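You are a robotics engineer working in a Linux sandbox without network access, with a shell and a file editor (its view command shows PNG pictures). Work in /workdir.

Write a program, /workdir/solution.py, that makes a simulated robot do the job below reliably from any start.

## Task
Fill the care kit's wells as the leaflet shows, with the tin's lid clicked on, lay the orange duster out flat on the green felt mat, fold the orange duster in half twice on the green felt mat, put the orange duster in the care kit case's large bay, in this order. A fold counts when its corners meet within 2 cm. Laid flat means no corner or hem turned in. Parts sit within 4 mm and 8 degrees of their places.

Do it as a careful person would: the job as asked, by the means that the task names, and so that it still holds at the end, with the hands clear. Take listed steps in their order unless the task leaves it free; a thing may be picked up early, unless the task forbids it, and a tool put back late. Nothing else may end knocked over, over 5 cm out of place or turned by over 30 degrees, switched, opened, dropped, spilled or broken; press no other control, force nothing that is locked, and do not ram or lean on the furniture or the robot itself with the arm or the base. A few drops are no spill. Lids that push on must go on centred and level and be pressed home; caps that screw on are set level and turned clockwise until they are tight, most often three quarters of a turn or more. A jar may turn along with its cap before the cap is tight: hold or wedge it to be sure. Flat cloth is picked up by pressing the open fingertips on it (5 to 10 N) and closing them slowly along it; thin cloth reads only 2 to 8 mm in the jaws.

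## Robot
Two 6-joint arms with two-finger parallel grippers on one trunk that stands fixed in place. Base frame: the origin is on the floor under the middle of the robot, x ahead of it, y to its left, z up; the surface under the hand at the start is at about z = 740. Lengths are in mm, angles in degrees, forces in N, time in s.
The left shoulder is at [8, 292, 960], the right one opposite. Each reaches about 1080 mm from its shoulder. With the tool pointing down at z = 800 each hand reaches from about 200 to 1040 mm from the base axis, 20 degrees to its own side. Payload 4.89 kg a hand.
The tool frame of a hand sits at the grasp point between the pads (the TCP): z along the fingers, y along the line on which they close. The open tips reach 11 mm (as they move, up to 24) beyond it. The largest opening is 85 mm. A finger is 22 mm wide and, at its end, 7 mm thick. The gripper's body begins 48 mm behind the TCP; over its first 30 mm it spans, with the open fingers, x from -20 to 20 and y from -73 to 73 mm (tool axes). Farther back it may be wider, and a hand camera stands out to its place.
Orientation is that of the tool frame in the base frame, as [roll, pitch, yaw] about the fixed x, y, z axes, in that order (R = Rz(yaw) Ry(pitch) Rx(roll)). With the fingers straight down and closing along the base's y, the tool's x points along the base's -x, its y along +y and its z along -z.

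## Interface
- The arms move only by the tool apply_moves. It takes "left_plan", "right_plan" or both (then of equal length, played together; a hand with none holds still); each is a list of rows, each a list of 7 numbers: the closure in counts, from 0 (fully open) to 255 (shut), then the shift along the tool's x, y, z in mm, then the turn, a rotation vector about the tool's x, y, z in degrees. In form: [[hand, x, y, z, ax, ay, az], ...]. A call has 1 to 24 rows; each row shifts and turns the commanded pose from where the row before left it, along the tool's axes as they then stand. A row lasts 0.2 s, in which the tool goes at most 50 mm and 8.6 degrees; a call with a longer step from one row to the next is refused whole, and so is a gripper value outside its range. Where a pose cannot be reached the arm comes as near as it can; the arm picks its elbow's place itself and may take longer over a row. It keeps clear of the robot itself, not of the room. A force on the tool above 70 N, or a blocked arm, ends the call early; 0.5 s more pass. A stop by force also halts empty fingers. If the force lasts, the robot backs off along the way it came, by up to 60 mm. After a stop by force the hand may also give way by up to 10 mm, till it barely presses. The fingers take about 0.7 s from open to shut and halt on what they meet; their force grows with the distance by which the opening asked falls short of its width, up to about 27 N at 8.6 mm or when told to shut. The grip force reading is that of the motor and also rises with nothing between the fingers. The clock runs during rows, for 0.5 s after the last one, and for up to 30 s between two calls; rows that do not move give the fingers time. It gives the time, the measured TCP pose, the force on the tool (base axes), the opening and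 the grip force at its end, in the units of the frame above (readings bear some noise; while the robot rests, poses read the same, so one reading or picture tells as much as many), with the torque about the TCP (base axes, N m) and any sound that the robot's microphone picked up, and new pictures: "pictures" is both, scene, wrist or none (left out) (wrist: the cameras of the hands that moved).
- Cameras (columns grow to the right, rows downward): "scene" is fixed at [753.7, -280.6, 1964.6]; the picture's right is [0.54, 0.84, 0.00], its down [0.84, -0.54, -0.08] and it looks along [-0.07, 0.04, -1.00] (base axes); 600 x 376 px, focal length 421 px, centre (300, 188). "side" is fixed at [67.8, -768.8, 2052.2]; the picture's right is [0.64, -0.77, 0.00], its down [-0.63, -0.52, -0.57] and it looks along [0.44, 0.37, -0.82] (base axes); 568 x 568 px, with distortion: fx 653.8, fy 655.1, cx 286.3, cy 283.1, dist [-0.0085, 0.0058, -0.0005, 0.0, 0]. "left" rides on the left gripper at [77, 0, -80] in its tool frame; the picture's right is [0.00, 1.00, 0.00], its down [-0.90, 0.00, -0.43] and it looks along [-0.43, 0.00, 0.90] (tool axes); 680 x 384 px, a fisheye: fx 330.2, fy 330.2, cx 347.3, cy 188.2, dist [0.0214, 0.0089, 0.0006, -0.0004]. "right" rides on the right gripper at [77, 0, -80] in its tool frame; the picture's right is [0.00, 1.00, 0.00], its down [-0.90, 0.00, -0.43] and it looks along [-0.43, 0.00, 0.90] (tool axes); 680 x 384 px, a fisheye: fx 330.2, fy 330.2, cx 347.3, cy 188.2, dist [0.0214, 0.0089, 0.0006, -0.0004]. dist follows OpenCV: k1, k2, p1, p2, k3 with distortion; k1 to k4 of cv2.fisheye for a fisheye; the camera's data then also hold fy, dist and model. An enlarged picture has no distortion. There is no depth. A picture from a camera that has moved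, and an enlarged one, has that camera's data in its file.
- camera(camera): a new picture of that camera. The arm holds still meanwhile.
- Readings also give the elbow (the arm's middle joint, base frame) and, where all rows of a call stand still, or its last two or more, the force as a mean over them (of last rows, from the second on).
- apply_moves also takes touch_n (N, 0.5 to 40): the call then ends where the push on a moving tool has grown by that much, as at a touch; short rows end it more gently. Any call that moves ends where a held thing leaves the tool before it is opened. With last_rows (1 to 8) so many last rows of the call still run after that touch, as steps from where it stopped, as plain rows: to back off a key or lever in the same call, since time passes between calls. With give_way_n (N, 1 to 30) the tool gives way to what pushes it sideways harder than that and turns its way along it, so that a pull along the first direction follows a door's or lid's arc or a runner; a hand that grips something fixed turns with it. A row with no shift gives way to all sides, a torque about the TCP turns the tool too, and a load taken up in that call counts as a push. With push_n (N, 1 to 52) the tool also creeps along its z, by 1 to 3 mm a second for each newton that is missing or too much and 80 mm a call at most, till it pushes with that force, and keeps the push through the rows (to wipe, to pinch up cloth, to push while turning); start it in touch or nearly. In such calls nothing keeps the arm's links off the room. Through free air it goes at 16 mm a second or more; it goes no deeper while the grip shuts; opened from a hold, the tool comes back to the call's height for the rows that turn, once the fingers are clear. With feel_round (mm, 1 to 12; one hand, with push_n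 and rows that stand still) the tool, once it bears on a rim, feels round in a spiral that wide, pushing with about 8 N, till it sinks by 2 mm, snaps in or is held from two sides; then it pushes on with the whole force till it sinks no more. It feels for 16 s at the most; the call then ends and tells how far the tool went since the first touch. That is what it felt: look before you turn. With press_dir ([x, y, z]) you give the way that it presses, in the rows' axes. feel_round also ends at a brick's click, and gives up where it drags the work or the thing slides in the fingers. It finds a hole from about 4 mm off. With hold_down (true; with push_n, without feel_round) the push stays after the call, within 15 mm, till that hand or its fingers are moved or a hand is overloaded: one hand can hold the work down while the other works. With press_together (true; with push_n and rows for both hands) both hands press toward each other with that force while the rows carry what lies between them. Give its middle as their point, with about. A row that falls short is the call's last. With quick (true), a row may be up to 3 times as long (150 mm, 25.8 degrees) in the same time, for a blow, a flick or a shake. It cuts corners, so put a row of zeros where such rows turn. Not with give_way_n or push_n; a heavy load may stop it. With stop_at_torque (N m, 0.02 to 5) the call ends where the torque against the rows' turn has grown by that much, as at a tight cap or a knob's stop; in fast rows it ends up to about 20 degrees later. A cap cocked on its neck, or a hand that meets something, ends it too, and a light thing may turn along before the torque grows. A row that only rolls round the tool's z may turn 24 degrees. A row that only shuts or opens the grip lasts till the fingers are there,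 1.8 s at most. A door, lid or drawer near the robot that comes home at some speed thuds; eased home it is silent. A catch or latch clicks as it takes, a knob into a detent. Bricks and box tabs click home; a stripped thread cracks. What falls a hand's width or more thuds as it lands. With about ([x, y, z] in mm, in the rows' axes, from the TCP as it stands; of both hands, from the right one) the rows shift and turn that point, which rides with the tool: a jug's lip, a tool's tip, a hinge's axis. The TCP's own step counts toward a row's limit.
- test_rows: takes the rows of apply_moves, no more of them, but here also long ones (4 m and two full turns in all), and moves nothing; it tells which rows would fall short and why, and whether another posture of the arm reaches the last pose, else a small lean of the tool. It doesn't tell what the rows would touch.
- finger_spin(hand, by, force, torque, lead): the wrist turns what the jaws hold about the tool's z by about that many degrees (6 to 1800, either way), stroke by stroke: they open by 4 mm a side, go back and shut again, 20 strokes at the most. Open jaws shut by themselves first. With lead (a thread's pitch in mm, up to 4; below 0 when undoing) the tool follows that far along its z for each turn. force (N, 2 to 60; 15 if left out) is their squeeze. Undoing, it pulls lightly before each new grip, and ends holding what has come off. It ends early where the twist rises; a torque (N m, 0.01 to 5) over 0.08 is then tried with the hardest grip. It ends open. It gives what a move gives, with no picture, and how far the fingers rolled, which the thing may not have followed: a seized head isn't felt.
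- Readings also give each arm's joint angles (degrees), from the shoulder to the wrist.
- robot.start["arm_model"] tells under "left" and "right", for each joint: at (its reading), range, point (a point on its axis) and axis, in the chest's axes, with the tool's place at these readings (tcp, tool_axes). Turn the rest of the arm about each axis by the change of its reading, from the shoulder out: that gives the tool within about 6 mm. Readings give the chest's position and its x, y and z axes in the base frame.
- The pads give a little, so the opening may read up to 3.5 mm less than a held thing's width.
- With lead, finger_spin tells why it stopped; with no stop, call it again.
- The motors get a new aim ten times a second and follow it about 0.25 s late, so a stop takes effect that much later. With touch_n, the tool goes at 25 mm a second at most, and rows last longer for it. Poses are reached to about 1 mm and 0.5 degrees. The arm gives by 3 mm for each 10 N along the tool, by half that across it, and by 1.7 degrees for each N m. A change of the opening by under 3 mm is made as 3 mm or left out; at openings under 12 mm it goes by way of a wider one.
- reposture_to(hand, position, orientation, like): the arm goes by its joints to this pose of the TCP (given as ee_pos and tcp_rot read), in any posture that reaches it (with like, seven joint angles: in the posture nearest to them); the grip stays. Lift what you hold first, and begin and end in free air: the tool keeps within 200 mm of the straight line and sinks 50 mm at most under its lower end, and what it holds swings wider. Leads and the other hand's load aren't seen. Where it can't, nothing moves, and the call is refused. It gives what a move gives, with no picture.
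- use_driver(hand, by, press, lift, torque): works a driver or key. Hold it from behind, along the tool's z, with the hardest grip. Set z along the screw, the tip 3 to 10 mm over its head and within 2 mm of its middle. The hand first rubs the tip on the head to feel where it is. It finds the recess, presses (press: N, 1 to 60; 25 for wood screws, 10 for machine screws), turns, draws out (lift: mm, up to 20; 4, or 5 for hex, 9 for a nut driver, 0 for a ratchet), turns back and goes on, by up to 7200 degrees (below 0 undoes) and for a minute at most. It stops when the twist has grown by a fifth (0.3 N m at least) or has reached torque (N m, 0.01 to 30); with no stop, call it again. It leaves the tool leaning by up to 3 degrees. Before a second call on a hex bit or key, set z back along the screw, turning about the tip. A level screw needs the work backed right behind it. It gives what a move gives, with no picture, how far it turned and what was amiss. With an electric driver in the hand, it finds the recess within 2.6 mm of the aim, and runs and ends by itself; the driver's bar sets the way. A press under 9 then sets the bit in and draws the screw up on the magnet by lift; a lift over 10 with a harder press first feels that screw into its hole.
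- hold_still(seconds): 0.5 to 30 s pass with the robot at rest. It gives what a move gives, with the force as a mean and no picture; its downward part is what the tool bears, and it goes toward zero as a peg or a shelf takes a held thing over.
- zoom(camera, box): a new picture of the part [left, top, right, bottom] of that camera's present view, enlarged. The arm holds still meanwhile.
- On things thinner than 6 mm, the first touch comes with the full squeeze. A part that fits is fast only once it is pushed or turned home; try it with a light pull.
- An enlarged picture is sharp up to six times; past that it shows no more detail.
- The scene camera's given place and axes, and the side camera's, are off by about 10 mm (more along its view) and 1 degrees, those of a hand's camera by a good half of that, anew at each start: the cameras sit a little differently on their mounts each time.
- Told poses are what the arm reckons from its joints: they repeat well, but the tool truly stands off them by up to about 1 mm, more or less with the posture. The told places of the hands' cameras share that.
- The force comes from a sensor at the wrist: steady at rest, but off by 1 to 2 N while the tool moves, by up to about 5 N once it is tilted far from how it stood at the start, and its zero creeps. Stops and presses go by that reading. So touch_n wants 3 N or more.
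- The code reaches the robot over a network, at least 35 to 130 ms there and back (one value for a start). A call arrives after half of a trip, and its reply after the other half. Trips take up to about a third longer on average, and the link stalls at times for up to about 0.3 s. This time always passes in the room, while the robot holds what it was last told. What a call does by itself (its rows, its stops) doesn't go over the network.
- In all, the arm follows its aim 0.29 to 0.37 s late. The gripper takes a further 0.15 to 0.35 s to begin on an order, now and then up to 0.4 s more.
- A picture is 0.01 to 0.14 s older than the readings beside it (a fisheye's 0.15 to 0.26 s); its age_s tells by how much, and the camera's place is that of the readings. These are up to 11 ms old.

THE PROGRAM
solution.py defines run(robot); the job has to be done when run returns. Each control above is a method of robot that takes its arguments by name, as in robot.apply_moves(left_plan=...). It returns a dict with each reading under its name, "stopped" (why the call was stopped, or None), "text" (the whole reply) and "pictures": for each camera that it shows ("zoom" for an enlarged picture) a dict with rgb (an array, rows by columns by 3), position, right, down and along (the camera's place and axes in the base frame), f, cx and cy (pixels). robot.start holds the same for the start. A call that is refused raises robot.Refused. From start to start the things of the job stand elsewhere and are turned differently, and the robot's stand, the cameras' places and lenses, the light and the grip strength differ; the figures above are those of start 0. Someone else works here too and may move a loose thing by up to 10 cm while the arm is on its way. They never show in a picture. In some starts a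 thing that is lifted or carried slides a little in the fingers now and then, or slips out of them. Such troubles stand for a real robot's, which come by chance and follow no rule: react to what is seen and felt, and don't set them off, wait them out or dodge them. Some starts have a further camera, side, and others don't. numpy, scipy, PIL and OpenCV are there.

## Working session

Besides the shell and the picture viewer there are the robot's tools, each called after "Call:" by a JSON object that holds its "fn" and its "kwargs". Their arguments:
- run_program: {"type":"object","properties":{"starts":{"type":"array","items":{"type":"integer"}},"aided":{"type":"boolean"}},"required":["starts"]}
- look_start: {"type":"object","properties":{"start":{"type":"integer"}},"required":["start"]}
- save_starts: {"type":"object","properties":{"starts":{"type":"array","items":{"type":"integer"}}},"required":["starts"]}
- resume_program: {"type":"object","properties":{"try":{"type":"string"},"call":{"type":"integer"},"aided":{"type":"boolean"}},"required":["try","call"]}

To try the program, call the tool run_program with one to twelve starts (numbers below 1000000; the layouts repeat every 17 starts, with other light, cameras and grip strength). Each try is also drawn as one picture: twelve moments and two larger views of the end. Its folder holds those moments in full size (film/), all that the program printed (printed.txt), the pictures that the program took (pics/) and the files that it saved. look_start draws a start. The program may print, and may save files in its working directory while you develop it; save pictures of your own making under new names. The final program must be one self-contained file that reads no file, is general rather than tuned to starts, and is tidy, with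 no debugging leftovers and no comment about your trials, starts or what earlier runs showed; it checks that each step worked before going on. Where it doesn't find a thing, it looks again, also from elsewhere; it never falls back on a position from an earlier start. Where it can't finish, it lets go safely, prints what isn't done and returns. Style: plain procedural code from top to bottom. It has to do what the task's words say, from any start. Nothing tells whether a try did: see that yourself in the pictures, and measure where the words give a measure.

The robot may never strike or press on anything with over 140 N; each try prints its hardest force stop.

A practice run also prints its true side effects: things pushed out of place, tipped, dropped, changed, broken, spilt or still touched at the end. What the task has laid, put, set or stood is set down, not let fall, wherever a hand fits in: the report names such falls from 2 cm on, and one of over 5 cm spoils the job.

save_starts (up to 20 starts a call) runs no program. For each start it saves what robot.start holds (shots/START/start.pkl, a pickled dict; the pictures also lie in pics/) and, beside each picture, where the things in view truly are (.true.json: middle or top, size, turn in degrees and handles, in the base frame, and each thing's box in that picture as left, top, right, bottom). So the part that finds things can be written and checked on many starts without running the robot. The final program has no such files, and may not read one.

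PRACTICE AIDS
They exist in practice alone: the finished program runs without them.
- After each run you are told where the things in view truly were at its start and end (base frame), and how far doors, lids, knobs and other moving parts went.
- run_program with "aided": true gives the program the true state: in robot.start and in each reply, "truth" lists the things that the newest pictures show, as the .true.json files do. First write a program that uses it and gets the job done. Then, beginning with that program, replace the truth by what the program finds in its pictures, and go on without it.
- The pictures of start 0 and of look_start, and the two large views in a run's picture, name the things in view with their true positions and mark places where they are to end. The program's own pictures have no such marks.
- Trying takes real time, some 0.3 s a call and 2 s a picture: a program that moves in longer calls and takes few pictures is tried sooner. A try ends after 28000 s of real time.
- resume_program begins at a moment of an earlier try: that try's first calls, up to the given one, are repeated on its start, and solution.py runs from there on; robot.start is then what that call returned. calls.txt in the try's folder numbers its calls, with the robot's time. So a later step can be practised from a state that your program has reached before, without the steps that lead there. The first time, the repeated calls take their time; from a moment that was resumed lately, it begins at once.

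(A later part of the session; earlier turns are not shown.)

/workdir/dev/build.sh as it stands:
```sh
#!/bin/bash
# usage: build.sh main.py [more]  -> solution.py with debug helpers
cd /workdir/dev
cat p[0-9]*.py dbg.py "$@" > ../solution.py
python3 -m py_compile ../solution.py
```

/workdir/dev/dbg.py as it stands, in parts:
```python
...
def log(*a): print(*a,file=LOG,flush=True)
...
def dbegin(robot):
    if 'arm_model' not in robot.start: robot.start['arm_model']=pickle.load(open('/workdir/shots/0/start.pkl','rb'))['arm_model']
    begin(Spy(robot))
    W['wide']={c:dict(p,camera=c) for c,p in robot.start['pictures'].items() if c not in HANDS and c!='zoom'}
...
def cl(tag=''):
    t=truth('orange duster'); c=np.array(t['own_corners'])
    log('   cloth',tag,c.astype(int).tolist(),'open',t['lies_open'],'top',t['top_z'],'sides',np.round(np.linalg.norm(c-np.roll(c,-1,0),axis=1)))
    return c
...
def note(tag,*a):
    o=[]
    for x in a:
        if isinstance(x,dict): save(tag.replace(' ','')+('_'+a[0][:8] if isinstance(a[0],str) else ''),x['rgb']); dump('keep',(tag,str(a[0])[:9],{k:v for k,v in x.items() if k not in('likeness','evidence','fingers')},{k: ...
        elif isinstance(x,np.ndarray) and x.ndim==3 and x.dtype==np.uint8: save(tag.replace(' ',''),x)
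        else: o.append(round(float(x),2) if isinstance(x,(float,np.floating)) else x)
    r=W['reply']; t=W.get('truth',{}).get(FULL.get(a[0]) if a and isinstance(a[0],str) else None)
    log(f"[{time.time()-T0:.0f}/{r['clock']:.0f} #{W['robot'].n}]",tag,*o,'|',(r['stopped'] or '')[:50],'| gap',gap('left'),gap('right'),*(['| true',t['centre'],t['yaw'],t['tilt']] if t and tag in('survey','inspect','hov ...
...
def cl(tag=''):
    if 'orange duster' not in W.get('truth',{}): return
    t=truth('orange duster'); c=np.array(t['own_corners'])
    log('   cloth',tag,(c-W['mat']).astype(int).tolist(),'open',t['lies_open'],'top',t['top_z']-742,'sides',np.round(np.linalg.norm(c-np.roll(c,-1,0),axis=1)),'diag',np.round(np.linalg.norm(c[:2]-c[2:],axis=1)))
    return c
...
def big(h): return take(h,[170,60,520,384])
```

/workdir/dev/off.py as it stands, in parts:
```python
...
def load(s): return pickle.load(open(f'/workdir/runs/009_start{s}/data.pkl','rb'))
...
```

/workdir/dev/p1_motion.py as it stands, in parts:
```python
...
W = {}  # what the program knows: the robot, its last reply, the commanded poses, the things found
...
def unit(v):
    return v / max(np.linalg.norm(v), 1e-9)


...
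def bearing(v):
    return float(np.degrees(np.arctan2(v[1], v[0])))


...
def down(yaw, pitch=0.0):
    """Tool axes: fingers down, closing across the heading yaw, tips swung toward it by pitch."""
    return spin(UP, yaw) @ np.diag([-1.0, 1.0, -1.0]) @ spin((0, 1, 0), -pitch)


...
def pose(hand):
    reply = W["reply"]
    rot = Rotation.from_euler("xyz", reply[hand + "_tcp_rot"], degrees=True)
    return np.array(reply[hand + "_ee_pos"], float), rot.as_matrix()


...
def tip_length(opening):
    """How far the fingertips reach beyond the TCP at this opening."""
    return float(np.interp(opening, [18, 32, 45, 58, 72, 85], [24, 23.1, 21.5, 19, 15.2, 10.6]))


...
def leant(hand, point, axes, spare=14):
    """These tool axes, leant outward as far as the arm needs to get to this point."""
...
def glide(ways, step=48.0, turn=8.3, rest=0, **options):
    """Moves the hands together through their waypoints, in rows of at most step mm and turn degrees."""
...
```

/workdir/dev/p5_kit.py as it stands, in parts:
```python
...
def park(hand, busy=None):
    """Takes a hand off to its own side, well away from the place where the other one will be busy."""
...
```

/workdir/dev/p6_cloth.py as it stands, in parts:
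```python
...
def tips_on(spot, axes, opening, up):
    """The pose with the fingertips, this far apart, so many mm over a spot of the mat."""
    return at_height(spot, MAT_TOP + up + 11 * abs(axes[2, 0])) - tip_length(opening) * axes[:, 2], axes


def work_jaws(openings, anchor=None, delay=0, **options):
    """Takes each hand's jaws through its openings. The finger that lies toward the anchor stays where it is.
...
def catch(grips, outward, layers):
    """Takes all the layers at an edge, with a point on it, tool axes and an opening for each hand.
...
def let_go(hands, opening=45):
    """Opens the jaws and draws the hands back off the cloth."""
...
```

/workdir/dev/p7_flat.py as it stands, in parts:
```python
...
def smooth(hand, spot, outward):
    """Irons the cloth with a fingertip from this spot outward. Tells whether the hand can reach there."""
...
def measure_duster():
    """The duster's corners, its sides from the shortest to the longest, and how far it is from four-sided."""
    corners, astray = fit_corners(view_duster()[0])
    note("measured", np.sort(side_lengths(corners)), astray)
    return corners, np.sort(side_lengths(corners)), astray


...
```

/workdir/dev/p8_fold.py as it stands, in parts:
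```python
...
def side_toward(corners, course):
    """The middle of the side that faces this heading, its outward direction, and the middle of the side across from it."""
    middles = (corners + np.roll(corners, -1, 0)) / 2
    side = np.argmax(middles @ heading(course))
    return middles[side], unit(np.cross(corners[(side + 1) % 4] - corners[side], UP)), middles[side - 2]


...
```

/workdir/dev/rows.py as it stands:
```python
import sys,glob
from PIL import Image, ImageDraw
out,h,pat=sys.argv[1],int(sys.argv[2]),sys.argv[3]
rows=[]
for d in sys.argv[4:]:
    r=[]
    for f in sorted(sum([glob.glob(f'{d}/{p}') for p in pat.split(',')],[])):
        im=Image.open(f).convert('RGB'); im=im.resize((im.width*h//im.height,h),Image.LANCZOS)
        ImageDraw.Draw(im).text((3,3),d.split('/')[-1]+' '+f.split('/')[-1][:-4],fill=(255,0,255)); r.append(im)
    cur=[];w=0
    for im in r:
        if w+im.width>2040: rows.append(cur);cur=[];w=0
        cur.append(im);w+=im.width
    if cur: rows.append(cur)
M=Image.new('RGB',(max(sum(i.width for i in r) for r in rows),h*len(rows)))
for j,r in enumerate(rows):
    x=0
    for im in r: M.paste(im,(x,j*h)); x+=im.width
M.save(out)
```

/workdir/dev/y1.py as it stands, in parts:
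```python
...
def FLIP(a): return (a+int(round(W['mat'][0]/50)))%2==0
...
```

```bash
cd /workdir; for s in 54 58 63 66 65; do echo "== $s"; L=runs/063_start$s/log.txt; n=$(grep -n "^held" $L | tail -1 | cut -d: -f1); tail -n +$((n+1)) $L | sed 's/^\[[0-9]*\/[0-9]* /[/; s/|  | gap/gap/' | cut -c1-260 | head -28 | grep -v "^   cloth.*open 0.56"; done; sed -n '/ 14[1-3] /p' runs/063_start54/calls.txt | cut -c1-400
```

```text
== 54
[#142] SHORT left [-124.8  -61.3   77.2] [ 9.7 -1.3  1.6] 4.29 [] gap 1.6 2.5
[#142] BRING BACK gap 1.6 2.5
[#143] SHORT left [-120.   -48.2  314.5] [ 4.8 13.1 -3.5] 4.17 [] gap 1.6 2.5
[#144] SHORT left [-121.9  -39.6  316.2] [  28.1 -154.6   -1.8] 27.31 ['left hand out of reach, approached as far as the arm can: row 1 (row 1: the arm would meet the other arm; short by 32.0 mm and 6.0 degrees)', 'right hand out of reach, approached as far as
[#149] case 0.88 [0.2 0.1 0.  0.1] gap 44.3 45.3
   cloth  [[-58, 23, 2], [4, -87, 6], [23, -110, 1], [-18, -32, 31]] open 0.2 top 65.0 sides [128.  30.  94.  75.] diag [157.  65.]
[#153] measured [ 71.8 125.  139.1 162.3] 14.61 gap 84.9 85.2
UNFINISHED the duster doesn't get folded and put away
wall 08:13:05
== 58
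[#214] laid gap 1.4 2.5
   cloth  [[-18, 179, 1], [-19, 114, 33], [-23, 113, 43], [-20, 169, 13]] open 0.26 top 56.0 sides [72. 11. 64. 16.] diag [78. 59.]
[#216] opened gap 49.7 49.7
   cloth  [[-18, 180, 1], [-17, 144, 22], [-16, 151, 17], [-19, 169, 12]] open 0.26 top 22.0 sides [42.  9. 19. 16.] diag [33. 27.]
[#218] released gap 49.7 49.7
   cloth  [[-18, 180, 1], [-17, 144, 22], [-16, 151, 17], [-19, 169, 12]] open 0.26 top 22.0 sides [42.  9. 19. 16.] diag [33. 27.]
[#226] stroked gap 49.7 71.3
   cloth  [[-19, 180, 1], [-17, 163, 13], [-18, 175, 17], [-16, 173, 6]] open 0.26 top 19.0 sides [21. 13. 11.  9.] diag [17. 12.]
[#229] case 0.96 [ 0.  -0.1  0.   0. ] gap 49.7 71.3
   cloth  [[-19, 180, 1], [-17, 163, 13], [-18, 175, 17], [-16, 173, 6]] open 0.26 top 19.0 sides [21. 13. 11.  9.] diag [17. 12.]
[#233] measured [136.2 137.3 137.9 138.9] 4.19 gap 85.3 85.3
EDGE FLIP -1
[#238] settle 0.0 2.4 0.81 11.4 gap 85.3 50.8
[#239] settle -0.45 2.0 0.3 10.2 gap 85.3 50.8
[#240] gathered ('right', [-107.0, 109.0, 26.0], 2) gap 85.3 4.7
[#241] SHORT right [-106.6  107.9   30. ] [ 0.1 -0.9 -6. ] 0.17 [] gap 85.3 4.3
[#243] caught 0.0 2.2 gap 85.3 4.3
   cloth  [[-10, 179, 1], [-8, 163, 14], [-2, 173, 16], [-3, 171, 6]] open 0.22 top 29.0 sides [21. 12. 10. 12.] diag [18. 12.]
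[#244] lifted gap 85.3 4.3
[#244] inner finger leads -1.0 gap 85.3 4.3
[#248] over bay gap 85.3 4.3
   cloth  [[242, -405, 18], [250, -437, 39], [261, -427, 27], [249, -421, 23]] open 0.09 top 148.0 sides [39. 19. 14. 18.] diag [30. 23.]
[#250] in bay gap 85.3 4.3
   cloth  [[204, -364, 5], [190, -356, 15], [201, -361, 22], [200, -365, 11]] open 0.22 top 44.0 sides [19. 14. 12.  7.] diag [18. 14.]
[#257] bay [4125] gap 85.3 85.3
[#257] bay gap 85.3 85.3
   cloth end [[204, -364, 5], [190, -356, 16], [201, -362, 23], [200, -365, 11]] open 0.25 top 30.0 sides [20. 14. 12.  7.] diag [18. 14.]
[#257] in bay? [13.2  8.6] [17.1 17.5] [ 90.1 133.5 134.  137.2] 24.89 gap 85.3 85.3
== 63
[#130] laid gap 2.0 2.4
   cloth  [[-20, 179, 1], [-14, 172, 3], [-16, 116, 42], [-14, 116, 33]] open 0.25 top 56.0 sides [ 9. 68.  9. 71.] diag [75. 64.]
[#132] opened gap 50.0 50.0
   cloth  [[-20, 179, 1], [-14, 172, 2], [-16, 168, 19], [-17, 152, 18]] open 0.25 top 19.0 sides [ 9. 18. 16. 32.] diag [21. 26.]
[#134] released gap 50.0 50.0
   cloth  [[-20, 179, 1], [-14, 172, 2], [-16, 168, 19], [-17, 152, 18]] open 0.25 top 19.0 sides [ 9. 18. 16. 32.] diag [21. 26.]
[#142] stroked gap 50.0 71.6
   cloth  [[-20, 179, 1], [-15, 174, 1], [-15, 183, 13], [-16, 170, 10]] open 0.26 top 19.0 sides [ 7. 15. 13. 13.] diag [14. 10.]
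[#145] case 0.94 [-0.1  0.2  0.  -0.1] gap 50.0 71.6
   cloth  [[-20, 179, 1], [-15, 174, 1], [-15, 183, 13], [-16, 170, 10]] open 0.26 top 19.0 sides [ 7. 15. 13. 13.] diag [14. 10.]
[#149] measured [132.4 138.4 141.4 144.9] 5.56 gap 85.2 85.2
EDGE FLIP -1
[#154] settle 0.0 2.6 0.79 11.3 gap 85.2 51.1
[#155] settle -0.43 2.4 0.36 11.4 gap 85.2 51.1
[#156] gathered ('right', [-109.0, 114.0, 26.0], 2) gap 85.2 5.6
[#157] SHORT right [-107.9  112.8   30.4] [ 0.6 -1.2 -5.9] 0.1 [] gap 85.2 5.2
[#159] caught 0.11 2.2 gap 85.2 5.2
   cloth  [[-12, 177, 1], [-4, 171, 1], [-4, 181, 11], [-7, 165, 8]] open 0.23 top 32.0 sides [10. 14. 17. 15.] diag [13. 10.]
[#163] CATCH AGAIN gap 85.2 50.0
   cloth  [[-11, 177, 1], [-2, 172, 1], [-2, 181, 11], [-3, 166, 8]] open 0.25 top 20.0 sides [10. 13. 15. 15.] diag [14.  9.]
[#167] settle 0.0 2.3 0.74 10.6 gap 85.2 57.2
[#168] settle -0.39 2.1 0.58 10.7 gap 85.2 57.2
[#169] gathered ('right', [-105.0, 114.0, 26.0], 2) gap 85.2 6.4
[#170] SHORT right [-103.9  111.8   29.5] [ 1.1 -1.8 -6.9] 0.0 [] gap 85.2 6.0
[#172] caught 0.0 2.3 gap 85.2 6.0
   cloth  [[-8, 177, 1], [1, 171, 1], [1, 181, 11], [0, 166, 8]] open 0.22 top 27.0 sides [12. 14. 15. 15.] diag [15.  9.]
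[#173] lifted gap 85.2 6.0
[#173] inner finger leads -1.0 gap 85.2 6.0
== 66
[#101] laid gap 1.1 2.4
   cloth  [[-11, 110, 39], [-10, 110, 32], [-16, 179, 1], [-12, 177, 4]] open 0.26 top 53.0 sides [ 7. 76.  5. 76.] diag [79. 73.]
[#103] opened gap 50.0 50.5
   cloth  [[-4, 161, 18], [-5, 145, 18], [-16, 179, 1], [-12, 179, 4]] open 0.27 top 20.0 sides [16. 40.  5. 24.] diag [28. 37.]
[#105] released gap 50.0 50.5
   cloth  [[-4, 161, 18], [-5, 145, 18], [-16, 179, 1], [-12, 179, 4]] open 0.27 top 20.0 sides [16. 40.  5. 24.] diag [28. 37.]
[#113] stroked gap 50.0 71.6
   cloth  [[-3, 176, 10], [-4, 158, 12], [-16, 179, 1], [-12, 181, 3]] open 0.27 top 17.0 sides [18. 27.  5. 12.] diag [16. 26.]
[#116] case 0.92 [ 0.3 -0.1  0.   0.1] gap 50.0 71.3
   cloth  [[-3, 176, 10], [-4, 158, 12], [-16, 179, 1], [-12, 181, 3]] open 0.27 top 17.0 sides [18. 27.  5. 12.] diag [16. 26.]
[#120] measured [134.8 137.1 139.5 147.6] 4.03 gap 84.8 85.3
EDGE FLIP 1
[#125] settle 0.0 2.4 0.55 11.2 gap 84.8 51.3
[#126] gathered ('right', [-104.0, 113.0, 26.0], 3) gap 84.8 5.1
[#127] SHORT right [-103.9  111.5   29.8] [ 0.1 -1.4 -5.9] 0.3 [] gap 84.8 4.9
[#129] caught 0.0 2.8 gap 84.8 4.9
   cloth  [[-5, 174, 12], [-4, 160, 11], [-16, 179, 1], [-13, 181, 2]] open 0.21 top 31.0 sides [14. 25.  4. 15.] diag [16. 25.]
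[#130] lifted gap 84.8 4.9
[#130] inner finger leads 1.0 gap 84.8 4.9
[#134] over bay gap 84.8 4.9
   cloth  [[-14, -593, 21], [-22, -568, 26], [-8, -611, 15], [-7, -604, 23]] open 0.07 top 153.0 sides [27. 47. 11. 13.] diag [20. 39.]
[#136] in bay gap 84.8 4.3
   cloth  [[-72, -529, 5], [-60, -522, 5], [-43, -539, 6], [-67, -532, 6]] open 0.21 top 50.0 sides [14. 24. 25.  6.] diag [31. 12.]
[#143] bay [4350] gap 84.8 85.3
[#143] bay gap 84.8 85.3
   cloth end [[-72, -530, 5], [-60, -522, 5], [-45, -536, 8], [-67, -532, 6]] open 0.26 top 25.0 sides [14. 21. 22.  5.] diag [28. 12.]
[#143] in bay? [17.8  3.9] [ 6.2 17.7] [111.6 124.5 131.6 149.8] 21.2 gap 84.8 85.3
[#146] gathered ('right', [-20.0, -448.0, 30.0], 0) gap 84.8 7.3
== 65
[#163] laid gap 2.2 3.6
[#165] opened gap 49.7 50.0
[#167] released gap 49.7 50.0
[#168] SHORT left [-134.5  198.   153.5] [ 0.5  0.2 -4.5] 5.9 ['left hand out of reach, approached as far as the arm can: row 4 (row 4: the arm would meet the other arm; short by 5.0 mm and 6.0 degrees)'] gap 49.7 50.0
[#175] stroked gap 49.7 71.6
[#178] case 0.95 [ 0.1  0.3  0.  -0.1] gap 49.7 71.6
[#182] measured [141.2 142.7 143.9 148.2] 13.22 gap 85.3 85.3
EDGE FLIP 1
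[#187] settle 0.0 2.5 0.81 11.7 gap 85.3 51.1
[#188] settle -0.45 2.3 0.42 11.6 gap 85.3 51.1
[#189] gathered ('right', [-110.0, 125.0, 25.0], 3) gap 85.3 3.6
[#192] caught 0.04 -2.7 gap 85.3 3.2
[#193] lifted gap 85.3 3.2
[#198] CATCH AGAIN gap 85.3 51.1
[#202] settle 0.0 2.2 0.4 11.8 gap 85.3 57.2
[#203] gathered ('right', [-106.0, 126.0, 25.0], 3) gap 85.3 5.0
[#206] caught 0.15 -2.8 gap 85.3 3.2
[#210] CATCH AGAIN gap 85.3 56.5
[#214] settle 0.0 2.3 0.85 11.5 gap 85.3 64.1
```

```bash
cd /workdir; for s in 58 63 66 65; do echo "== $s"; L=runs/063_start$s/log.txt; n=$(grep -n "over bay" $L | tail -1 | cut -d: -f1); [ $s = 65 ] && n=$(grep -n "#214" $L | cut -d: -f1); tail -n +$((n+1)) $L | sed 's/^\[[0-9]*\/[0-9]* /[/; s/|  | gap/gap/' | cut -c1-200 | grep -v "^   cloth.*open 0.56\|\] bay"; done; python3 dev/rows.py pics/a.png 230 'd*caught.png,d*stroked.png,d*overbay.png,d*_bay.png' runs/063_start58 runs/063_start63 runs/063_start66 runs/063_start65
```

```text
== 58
   cloth  [[242, -405, 18], [250, -437, 39], [261, -427, 27], [249, -421, 23]] open 0.09 top 148.0 sides [39. 19. 14. 18.] diag [30. 23.]
[#250] in bay gap 85.3 4.3
   cloth  [[204, -364, 5], [190, -356, 15], [201, -361, 22], [200, -365, 11]] open 0.22 top 44.0 sides [19. 14. 12.  7.] diag [18. 14.]
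   cloth end [[204, -364, 5], [190, -356, 16], [201, -362, 23], [200, -365, 11]] open 0.25 top 30.0 sides [20. 14. 12.  7.] diag [18. 14.]
[#257] in bay? [13.2  8.6] [17.1 17.5] [ 90.1 133.5 134.  137.2] 24.89 gap 85.3 85.3
[#260] gathered ('right', [135.0, -339.0, 31.0], 0) gap 85.3 2.9
[#261] BRING BACK gap 85.3 2.9
[#266] taken back gap 85.3 44.6
   cloth  [[-36, -16, 8], [100, 8, 1], [88, -9, 1], [-27, 21, 1]] open 0.25 top 43.0 sides [139.  22. 120.  40.] diag [125. 129.]
   cloth end [[-36, -16, 8], [100, 8, 1], [88, -9, 1], [-27, 21, 1]] open 0.25 top 43.0 sides [139.  22. 120.  40.] diag [125. 129.]
UNFINISHED the duster doesn't get folded and put away
wall 08:41:33
== 63
   cloth  [[241, -434, 12], [246, -434, 14], [254, -446, 18], [236, -453, 22]] open 0.08 top 148.0 sides [ 5. 15. 20. 22.] diag [19. 23.]
[#179] in bay gap 85.2 5.6
   cloth  [[215, -367, 5], [218, -365, 5], [223, -362, 17], [203, -368, 15]] open 0.23 top 36.0 sides [ 4. 13. 21. 16.] diag [15. 18.]
   cloth end [[215, -367, 5], [218, -365, 5], [223, -362, 18], [206, -369, 13]] open 0.26 top 26.0 sides [ 4. 14. 19. 12.] diag [16. 15.]
[#186] in bay? [16.1  8.7] [15.  16.1] [124.4 130.8 131.5 141.3] 29.4 gap 85.2 84.8
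[#189] gathered ('right', [160.0, -323.0, 31.0], 0) gap 85.2 2.0
[#190] BRING BACK gap 85.2 1.6
[#195] taken back gap 85.2 44.8
   cloth  [[-98, -16, 1], [-157, 96, 1], [-87, 26, 10], [77, -13, 1]] open 0.34 top 42.0 sides [127.  99. 170. 176.] diag [ 45. 259.]
   cloth end [[-98, -16, 1], [-157, 96, 1], [-87, 26, 10], [77, -13, 1]] open 0.34 top 42.0 sides [127.  99. 170. 176.] diag [ 45. 259.]
UNFINISHED the duster doesn't get folded and put away
wall 08:22:21
== 66
   cloth  [[-14, -593, 21], [-22, -568, 26], [-8, -611, 15], [-7, -604, 23]] open 0.07 top 153.0 sides [27. 47. 11. 13.] diag [20. 39.]
[#136] in bay gap 84.8 4.3
   cloth  [[-72, -529, 5], [-60, -522, 5], [-43, -539, 6], [-67, -532, 6]] open 0.21 top 50.0 sides [14. 24. 25.  6.] diag [31. 12.]
   cloth end [[-72, -530, 5], [-60, -522, 5], [-45, -536, 8], [-67, -532, 6]] open 0.26 top 25.0 sides [14. 21. 22.  5.] diag [28. 12.]
[#143] in bay? [17.8  3.9] [ 6.2 17.7] [111.6 124.5 131.6 149.8] 21.2 gap 84.8 85.3
[#146] gathered ('right', [-20.0, -448.0, 30.0], 0) gap 84.8 7.3
[#147] BRING BACK gap 84.8 1.9
[#152] taken back gap 84.8 44.8
   cloth  [[-117, 103, 1], [-34, 16, 1], [70, -41, 2], [-130, 63, 1]] open 0.27 top 59.0 sides [120. 120. 227.  42.] diag [237. 107.]
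   cloth end [[-117, 103, 1], [-34, 16, 1], [70, -41, 2], [-130, 63, 1]] open 0.27 top 59.0 sides [120. 120. 227.  42.] diag [237. 107.]
UNFINISHED the duster doesn't get folded and put away
wall 08:14:30
== 65
[#215] settle -0.48 2.1 0.76 11.5 gap 85.3 63.7
[#216] settle -0.41 1.9 0.58 11.8 gap 85.3 63.7
[#217] gathered ('right', [-101.0, 126.0, 26.0], 2) gap 85.3 4.3
[#220] caught 0.0 -1.9 gap 85.3 4.0
[#221] lifted gap 85.3 4.0
[#226] CATCH AGAIN gap 85.3 61.6
UNFINISHED the duster doesn't get folded and put away
wall 08:31:55
```

View /workdir/pics/a.png

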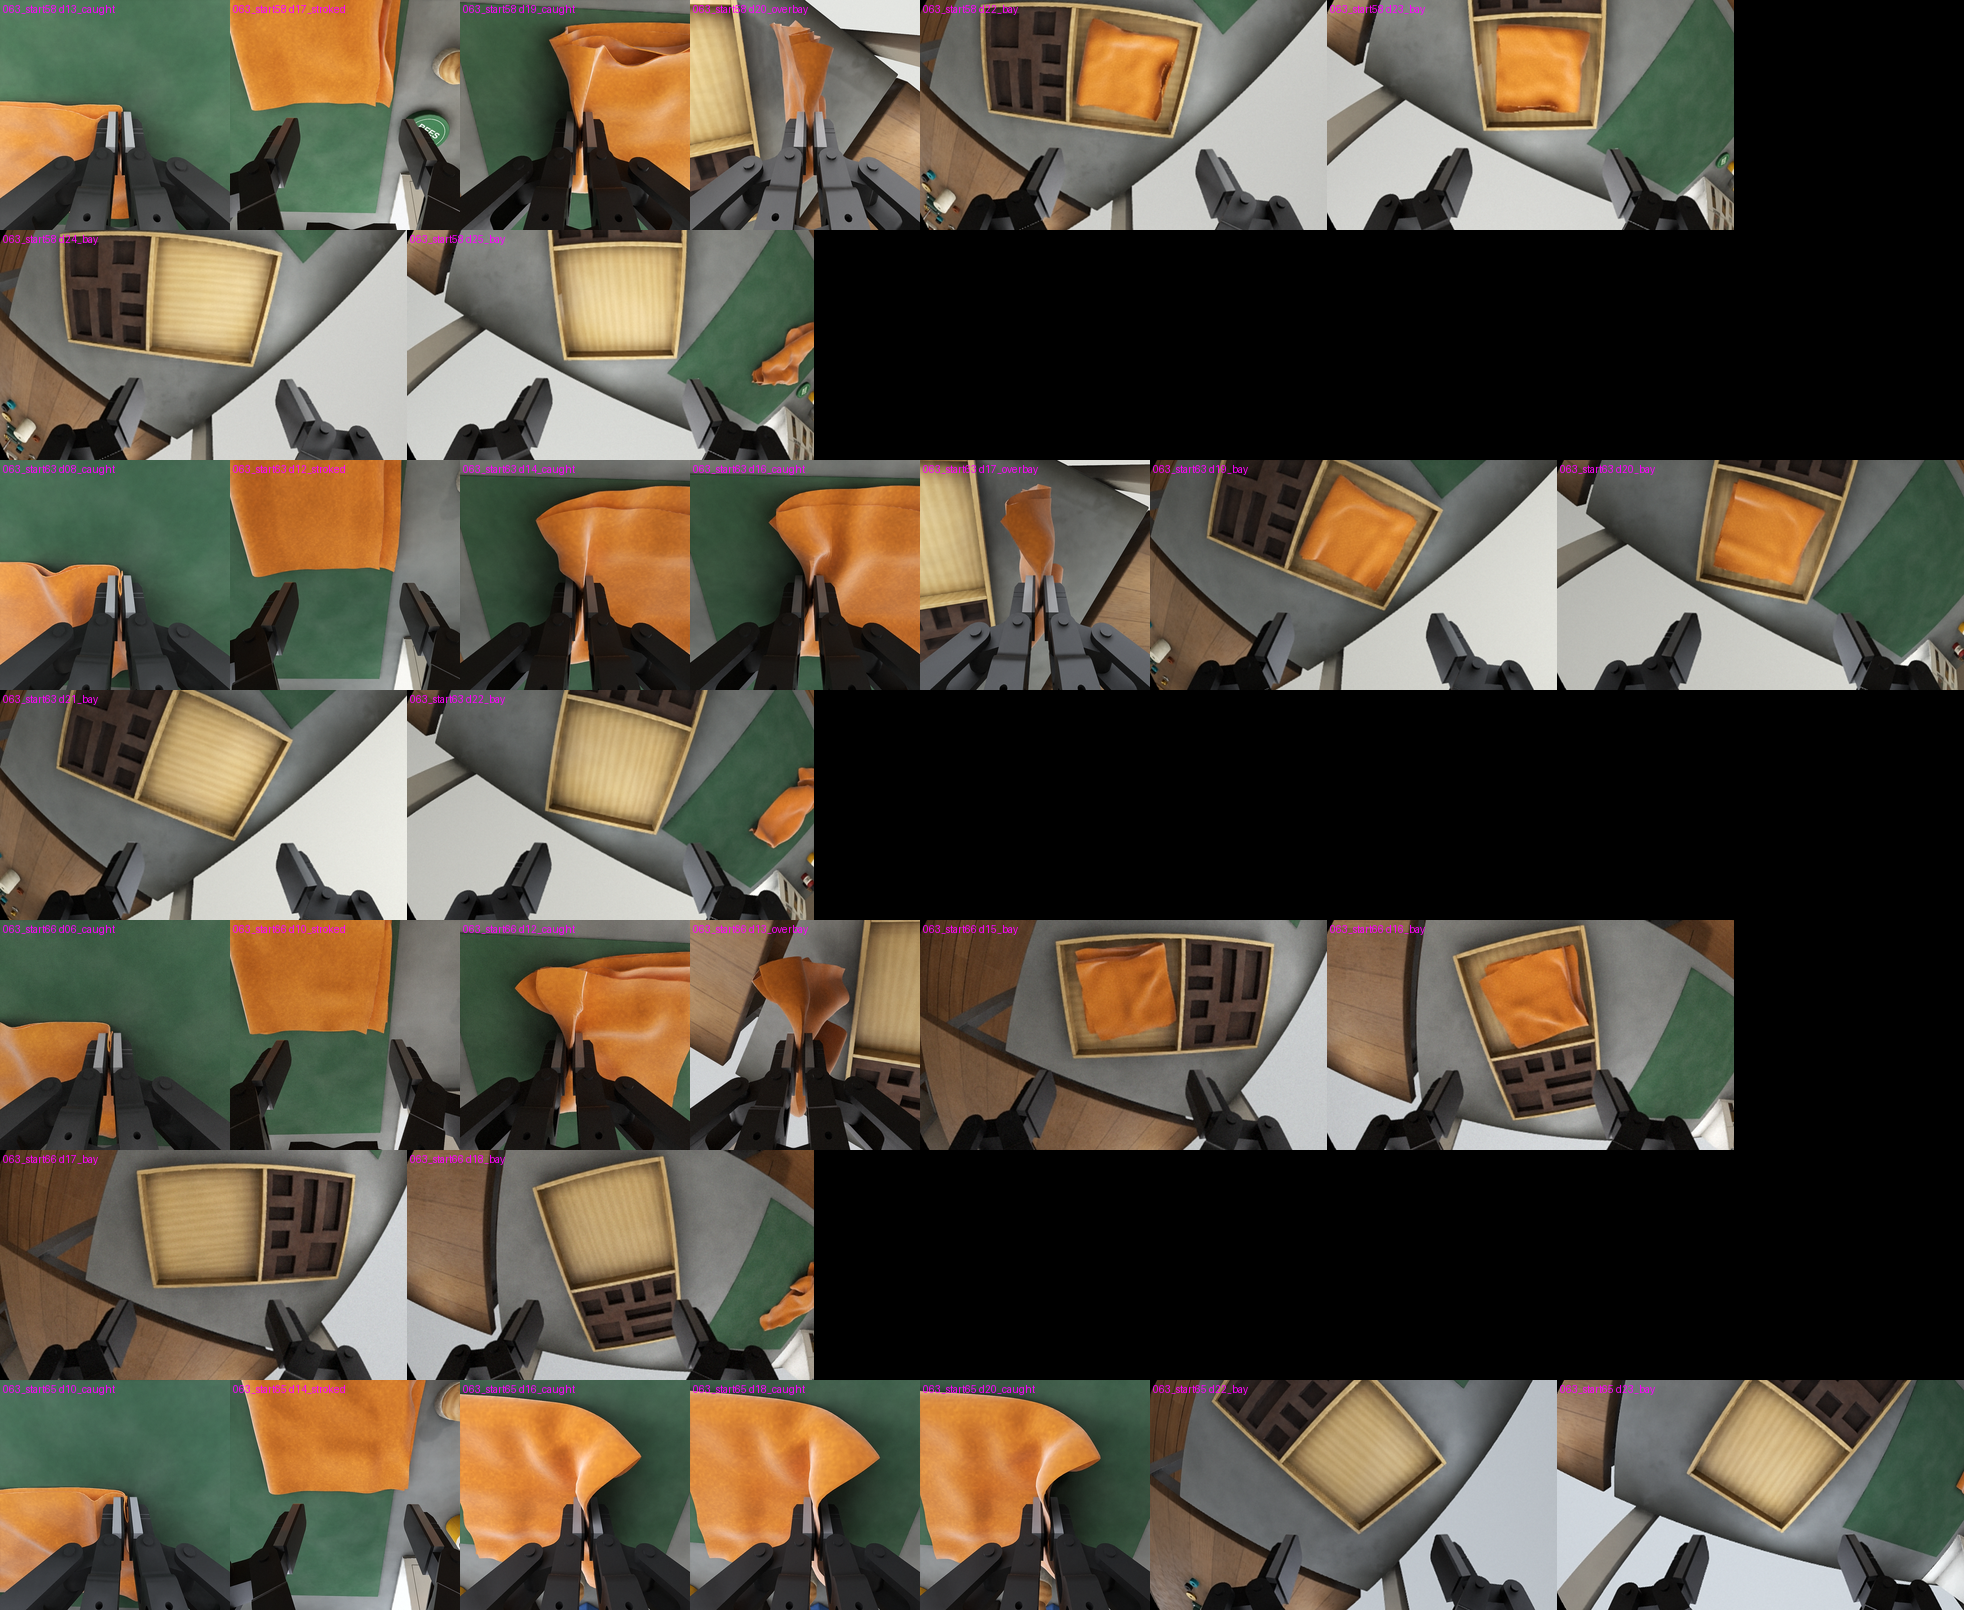

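```bash
cd /workdir; cat > dev/e2.py <<'E'
ROUNDS=10; TRIES=1; BACKS=0; FLIP=-1
SRC='/workdir/runs/056_start10'
OFF=12
def fold_second(corners):
    end, outward, goal = side_toward(corners, -90)
    course, hemward = unit(goal - end), side_toward(corners, 0)[1]
    axes, edge = down(bearing(hemward)), end + OFF * hemward
    park("left")
    if not catch({"right": (edge, axes, 46)}, outward, 2):
        return let_go(["right"])
    length = np.linalg.norm(goal - end)
    held = (pose("right")[0] + tip_length(0) * pose("right")[1][:, 2] - edge) @ course
    log('held',held)
    def stage(along, up):
        point, _ = tips_on(edge + along * course + 2 * along / length * hemward, axes, 0, up)
        return point, leant("right", point, axes)
    arc = [stage(length / 2 + ahead * (length / 2 - held - 6), 8 + up * (length / 2 - held)) for ahead, up in ((-0.6, 0.5), (0, 0.8), (0.5, 0.6))]
    glide({"right": arc[:2]}, step=12); note("top", big("right")); cl()
    glide({"right": arc[2:] + [stage(length - held - 16, 32)]}, step=12, rest=2)
    note("laid", big("right")); cl()
    work_jaws({"right": (0, 20, 40, 50, 50)}, -course)
    glide({"right": [stage(length - held + ahead, up) for ahead, up in ((25, 26), (35, 60), (35, 110))]}, step=14)
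    note("released", big("right")); cl()
    smooth("right", goal + 53 * hemward - 72 * course, course)
    note("stroked", big("right")); cl()
def run(robot):
    dbegin(robot); log('wall',time.strftime('%X'))
    try:
        W.update(pickle.load(open(SRC+'/W00.pkl','rb'))); W['in the way']=np.zeros((0,3)); W['missed']=[]
        corners,sides,astray=measure_duster()
        fold_second(corners)
        corners,sides,astray=measure_duster()
    except Unfinished as e: log('UNFINISHED',e)
    except Exception:
        import traceback; log(traceback.format_exc())
    log('wall',time.strftime('%X'))
E
bash dev/build.sh e2.py; grep -n " 13[5-9]\b\| 14[0-3]\b" runs/063_start54/calls.txt | head -12 | cut -c1-250; grep -n "#13[6-9]\|#14[0-2]" runs/063_start54/log.txt | cut -c1-220
```

```text
66:66 136.0 s apply_moves
67:67 137.8 s apply_moves
68:68 139.5 s apply_moves
69:69 143.6 s apply_moves
39:[812/284 #136] settle 0.0 1.6 0.15 12.9 |  | gap 23.9 51.1
40:[822/286 #137] gathered ('left', [-135.0, -92.0, 26.0], 28) ('right', [-25.0, -71.0, 25.0], 3) |  | gap 23.9 24.8
41:[833/288 #138] SHORT left [-132.7  -91.    30.9] [ 2.3  0.9 -5.5] 0.0 [] |  | gap 1.6 2.5
42:[837/288 #140] caught 0.0 -2.2 |  | gap 1.6 2.5
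44:[849/290 #141] lifted |  | gap 1.6 2.5
46:[907/296 #142] SHORT left [-124.8  -61.3   77.2] [ 9.7 -1.3  1.6] 4.29 [] |  | gap 1.6 2.5
47:[907/296 #142] BRING BACK |  | gap 1.6 2.5
```

Call:
{"fn": "resume_program", "kwargs": {"try": "056_start10", "call": 122, "aided": true}}

```text
start 10: the program ran to its end; ended at 303 s after 34 calls; force stops 0; side effects: none; picture: runs/064_start10/film.png
truly, at the start (base frame, mm): care kit case middle [774.0, -441.0, 754.0], turned -133.0 degrees; beeswax tin middle [638.0, 117.0, 755.0], turned -140.0 degrees; buffing brush middle [638.0, 256.0, 755.0], turned -159.0 degrees; leather oil bottle middle [751.0, 167.0, 778.0], turned -119.0 degrees; leather dye bottle middle [588.0, 321.0, 774.0], turned 49.0 degrees; wool dauber middle [782.0, 95.0, 766.0], turned 107.0 degrees; edge slicker middle [774.0, 376.0, 754.0], turned 168.0 degrees; suede eraser middle [781.0, 250.0, 757.0], turned -100.0 degrees; beeswax tin lid middle [663.0, 368.0, 744.0], turned 63.0 degrees; orange duster middle [706.0, -17.0, 761.0], its own corners [[618.0, 4.0, 760.0], [690.0, -18.0, 743.0], [696.0, -79.0, 743.0], [722.0, 78.0, 741.0]], 25% lying open; green felt mat top [770.0, -130.0, 742.0], turned -90.0 degrees; care kit case's large bay top [831.0, -494.0, 747.0], turned -133.0 degrees
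truly, at the end (base frame, mm): care kit case middle [774.0, -441.0, 754.0], turned -133.0 degrees; beeswax tin middle [638.0, 117.0, 755.0], turned -140.0 degrees; buffing brush middle [638.0, 256.0, 755.0], turned -159.0 degrees; leather oil bottle middle [751.0, 167.0, 778.0], turned -119.0 degrees; leather dye bottle middle [588.0, 321.0, 774.0], turned 49.0 degrees; wool dauber middle [782.0, 95.0, 766.0], turned 107.0 degrees; edge slicker middle [774.0, 376.0, 754.0], turned 168.0 degrees; suede eraser middle [781.0, 250.0, 757.0], turned -100.0 degrees; beeswax tin lid middle [663.0, 368.0, 744.0], turned 63.0 degrees; orange duster middle [691.0, -11.0, 746.0], its own corners [[755.0, 53.0, 743.0], [756.0, 47.0, 743.0], [753.0, 62.0, 748.0], [753.0, 58.0, 750.0]], 26% lying open; green felt mat top [770.0, -130.0, 742.0], turned -90.0 degrees; care kit case's large bay top [831.0, -494.0, 747.0], turned -133.0 degrees
```

```bash
cd /workdir; cut -c1-170 runs/064_start10/log.txt | sed 's/|  | gap/gap/'; python3 dev/rows.py pics/a.png 280 'd*.png' runs/064_start10
```

```text
wall 08:45:39
   cloth  [[-13, 182, 1], [-13, 175, 2], [-15, -97, 5], [-15, -92, 1]] open 0.51 top 11.0 sides [  7. 273.   6. 275.] diag [280. 268.]
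[14/254 #4] measured [137.8 138.1 273.9 279. ] 4.44 gap 85.2 85.2
[38/264 #9] settle 0.0 1.7 0.75 11.0 gap 85.2 46.8
[47/266 #10] settle -0.4 1.3 -0.14 11.5 gap 85.2 46.8
[56/268 #11] settle 0.31 1.3 -0.2 11.3 gap 85.2 46.8
[66/270 #12] settle 0.36 1.6 0.35 11.1 gap 85.2 46.8
[84/273 #13] gathered ('right', [-69.0, -58.0, 25.0], 2) gap 85.2 8.4
[93/274 #14] SHORT right [-70.6 -56.   28.8] [-1.3  2.2 -6.1] 0.41 [] gap 85.2 2.8
[99/274 #16] caught 0.01 1.8 gap 85.2 2.8
   cloth  [[-13, 182, 1], [-13, 173, 1], [-35, -87, 9], [-30, -85, 1]] open 0.48 top 25.0 sides [  9. 262.  10. 269.] diag [271. 260.]
[110/276 #17] lifted gap 85.2 2.8
held 40.60719518905632
[135/279 #19] top gap 85.2 2.8
   cloth  [[-13, 182, 1], [-13, 173, 1], [-43, 5, 92], [-34, 9, 83]] open 0.32 top 107.0 sides [  9. 193.  13. 193.] diag [201. 185.]
[160/283 #21] laid gap 85.2 2.8
   cloth  [[-13, 182, 1], [-13, 173, 1], [-43, 86, 38], [-34, 90, 28]] open 0.27 top 54.0 sides [ 9. 99. 14. 98.] diag [107.  90.]
[173/287 #24] released gap 85.2 49.6
   cloth  [[-13, 182, 1], [-13, 174, 1], [-15, 182, 13], [-19, 157, 24]] open 0.26 top 27.0 sides [ 8. 15. 28. 34.] diag [12. 29.]
[232/298 #30] stroked gap 85.2 71.6
   cloth  [[-14, 182, 1], [-13, 176, 1], [-16, 191, 6], [-16, 187, 8]] open 0.26 top 19.0 sides [ 6. 16.  4.  9.] diag [10. 13.]
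   cloth  [[-14, 182, 1], [-13, 176, 1], [-16, 191, 6], [-16, 187, 8]] open 0.26 top 19.0 sides [ 6. 16.  4.  9.] diag [10. 13.]
[242/302 #34] measured [135.4 136.3 137.4 143.7] 3.92 gap 85.2 85.2
wall 08:49:39
```

View /workdir/pics/a.png

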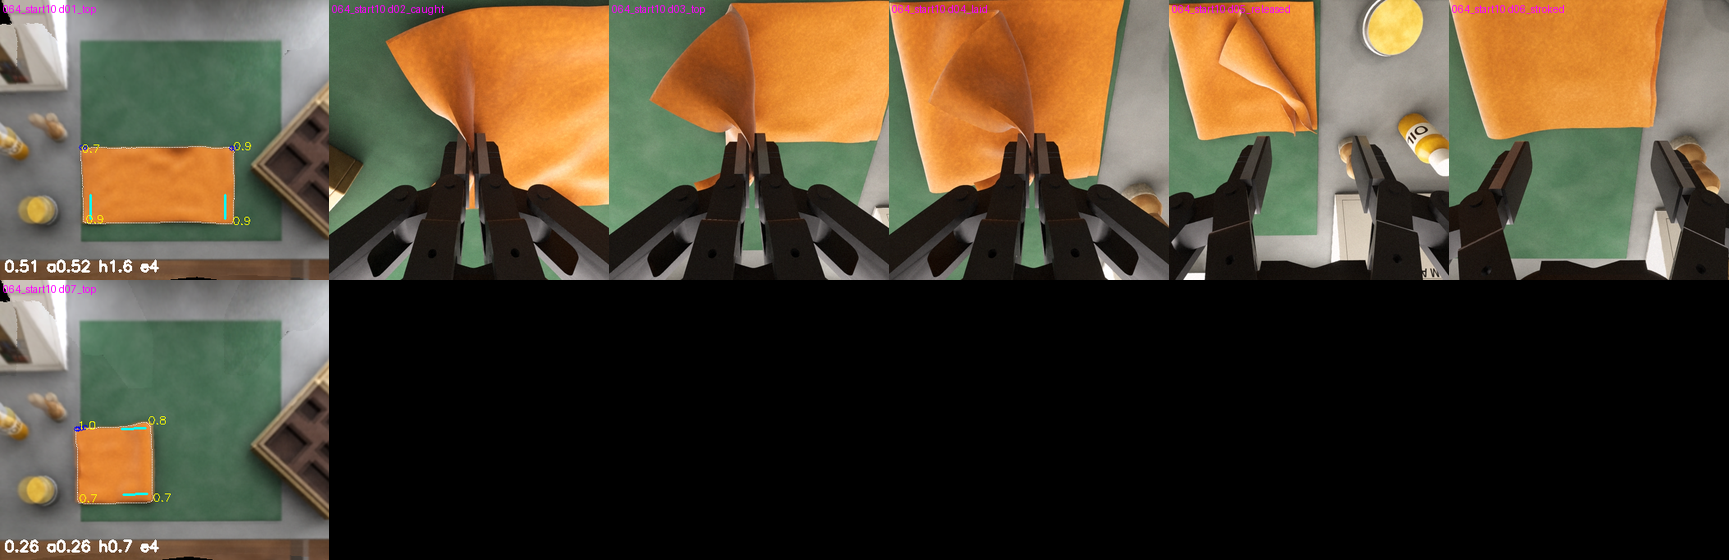

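```bash
cd /workdir; python3 dev/rows.py pics/a.png 170 'd*top.png' runs/063_start57 runs/063_start64 runs/063_start67 runs/063_start52 runs/063_start58; grep -E "stretch|ahead" runs/063_start57/log.txt | cut -c1-70; tail -6 runs/063_start64/log.txt | cut -c1-200
```

```text
[476/131 #67] stretch 58.1 -1.0 234.29 265.2 | stopped in row 7 (left 
[550/142 #72] ahead 3520 |  | gap 1.9 3.0
[752/209 #102] stretch 37.4 -1.0 205.47 208.6 | stopped in row 4 (righ
[815/220 #107] ahead 16128 |  | gap 1.9 1.9
[902/246 #121] stretch 82.64 -1.0 223.43 227.3 | stopped in row 4 (rig
[975/258 #126] ahead 21936 |  | gap 2.3 2.3
[1140/291 #141] stretch 95.15 1.0 218.32 242.9 | stopped in row 7 (lef
[1240/302 #146] ahead 18240 |  | gap 7.6 2.3
[1405/329 #160] stretch 4.68 -1.0 238.21 239.5 | stopped in row 3 (lef
[1497/340 #165] ahead 21584 |  | gap 1.9 1.9
[1645/383 #187] stretch 0.79 -1.0 231.51 233.6 | stopped in row 4 (rig
[1729/394 #192] ahead 26672 |  | gap 2.7 1.9
[1732/427 #217] flat? 1.01 [274.  269.3 264.9 274.5] 7.61 |  | gap 85.2 85.2
[1812/444 #221] gathered ('left', [-32.0, 154.0, 24.0], 0) ('right', [-36.0, -89.0, 25.0], 0) |  | gap 2.0 2.0
   cloth  [[-20, -92, 1], [-29, -96, 17], [-1, 173, 3], [-31, 183, 1]] open 0.52 top 18.0 sides [ 19. 272.  32. 276.] diag [267. 280.]
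[1942/464 #230] measured [113.4 151.  275.  284.6] 30.65 |  | gap 84.8 85.2
UNFINISHED the duster doesn't get folded and put away
wall 08:27:38
```

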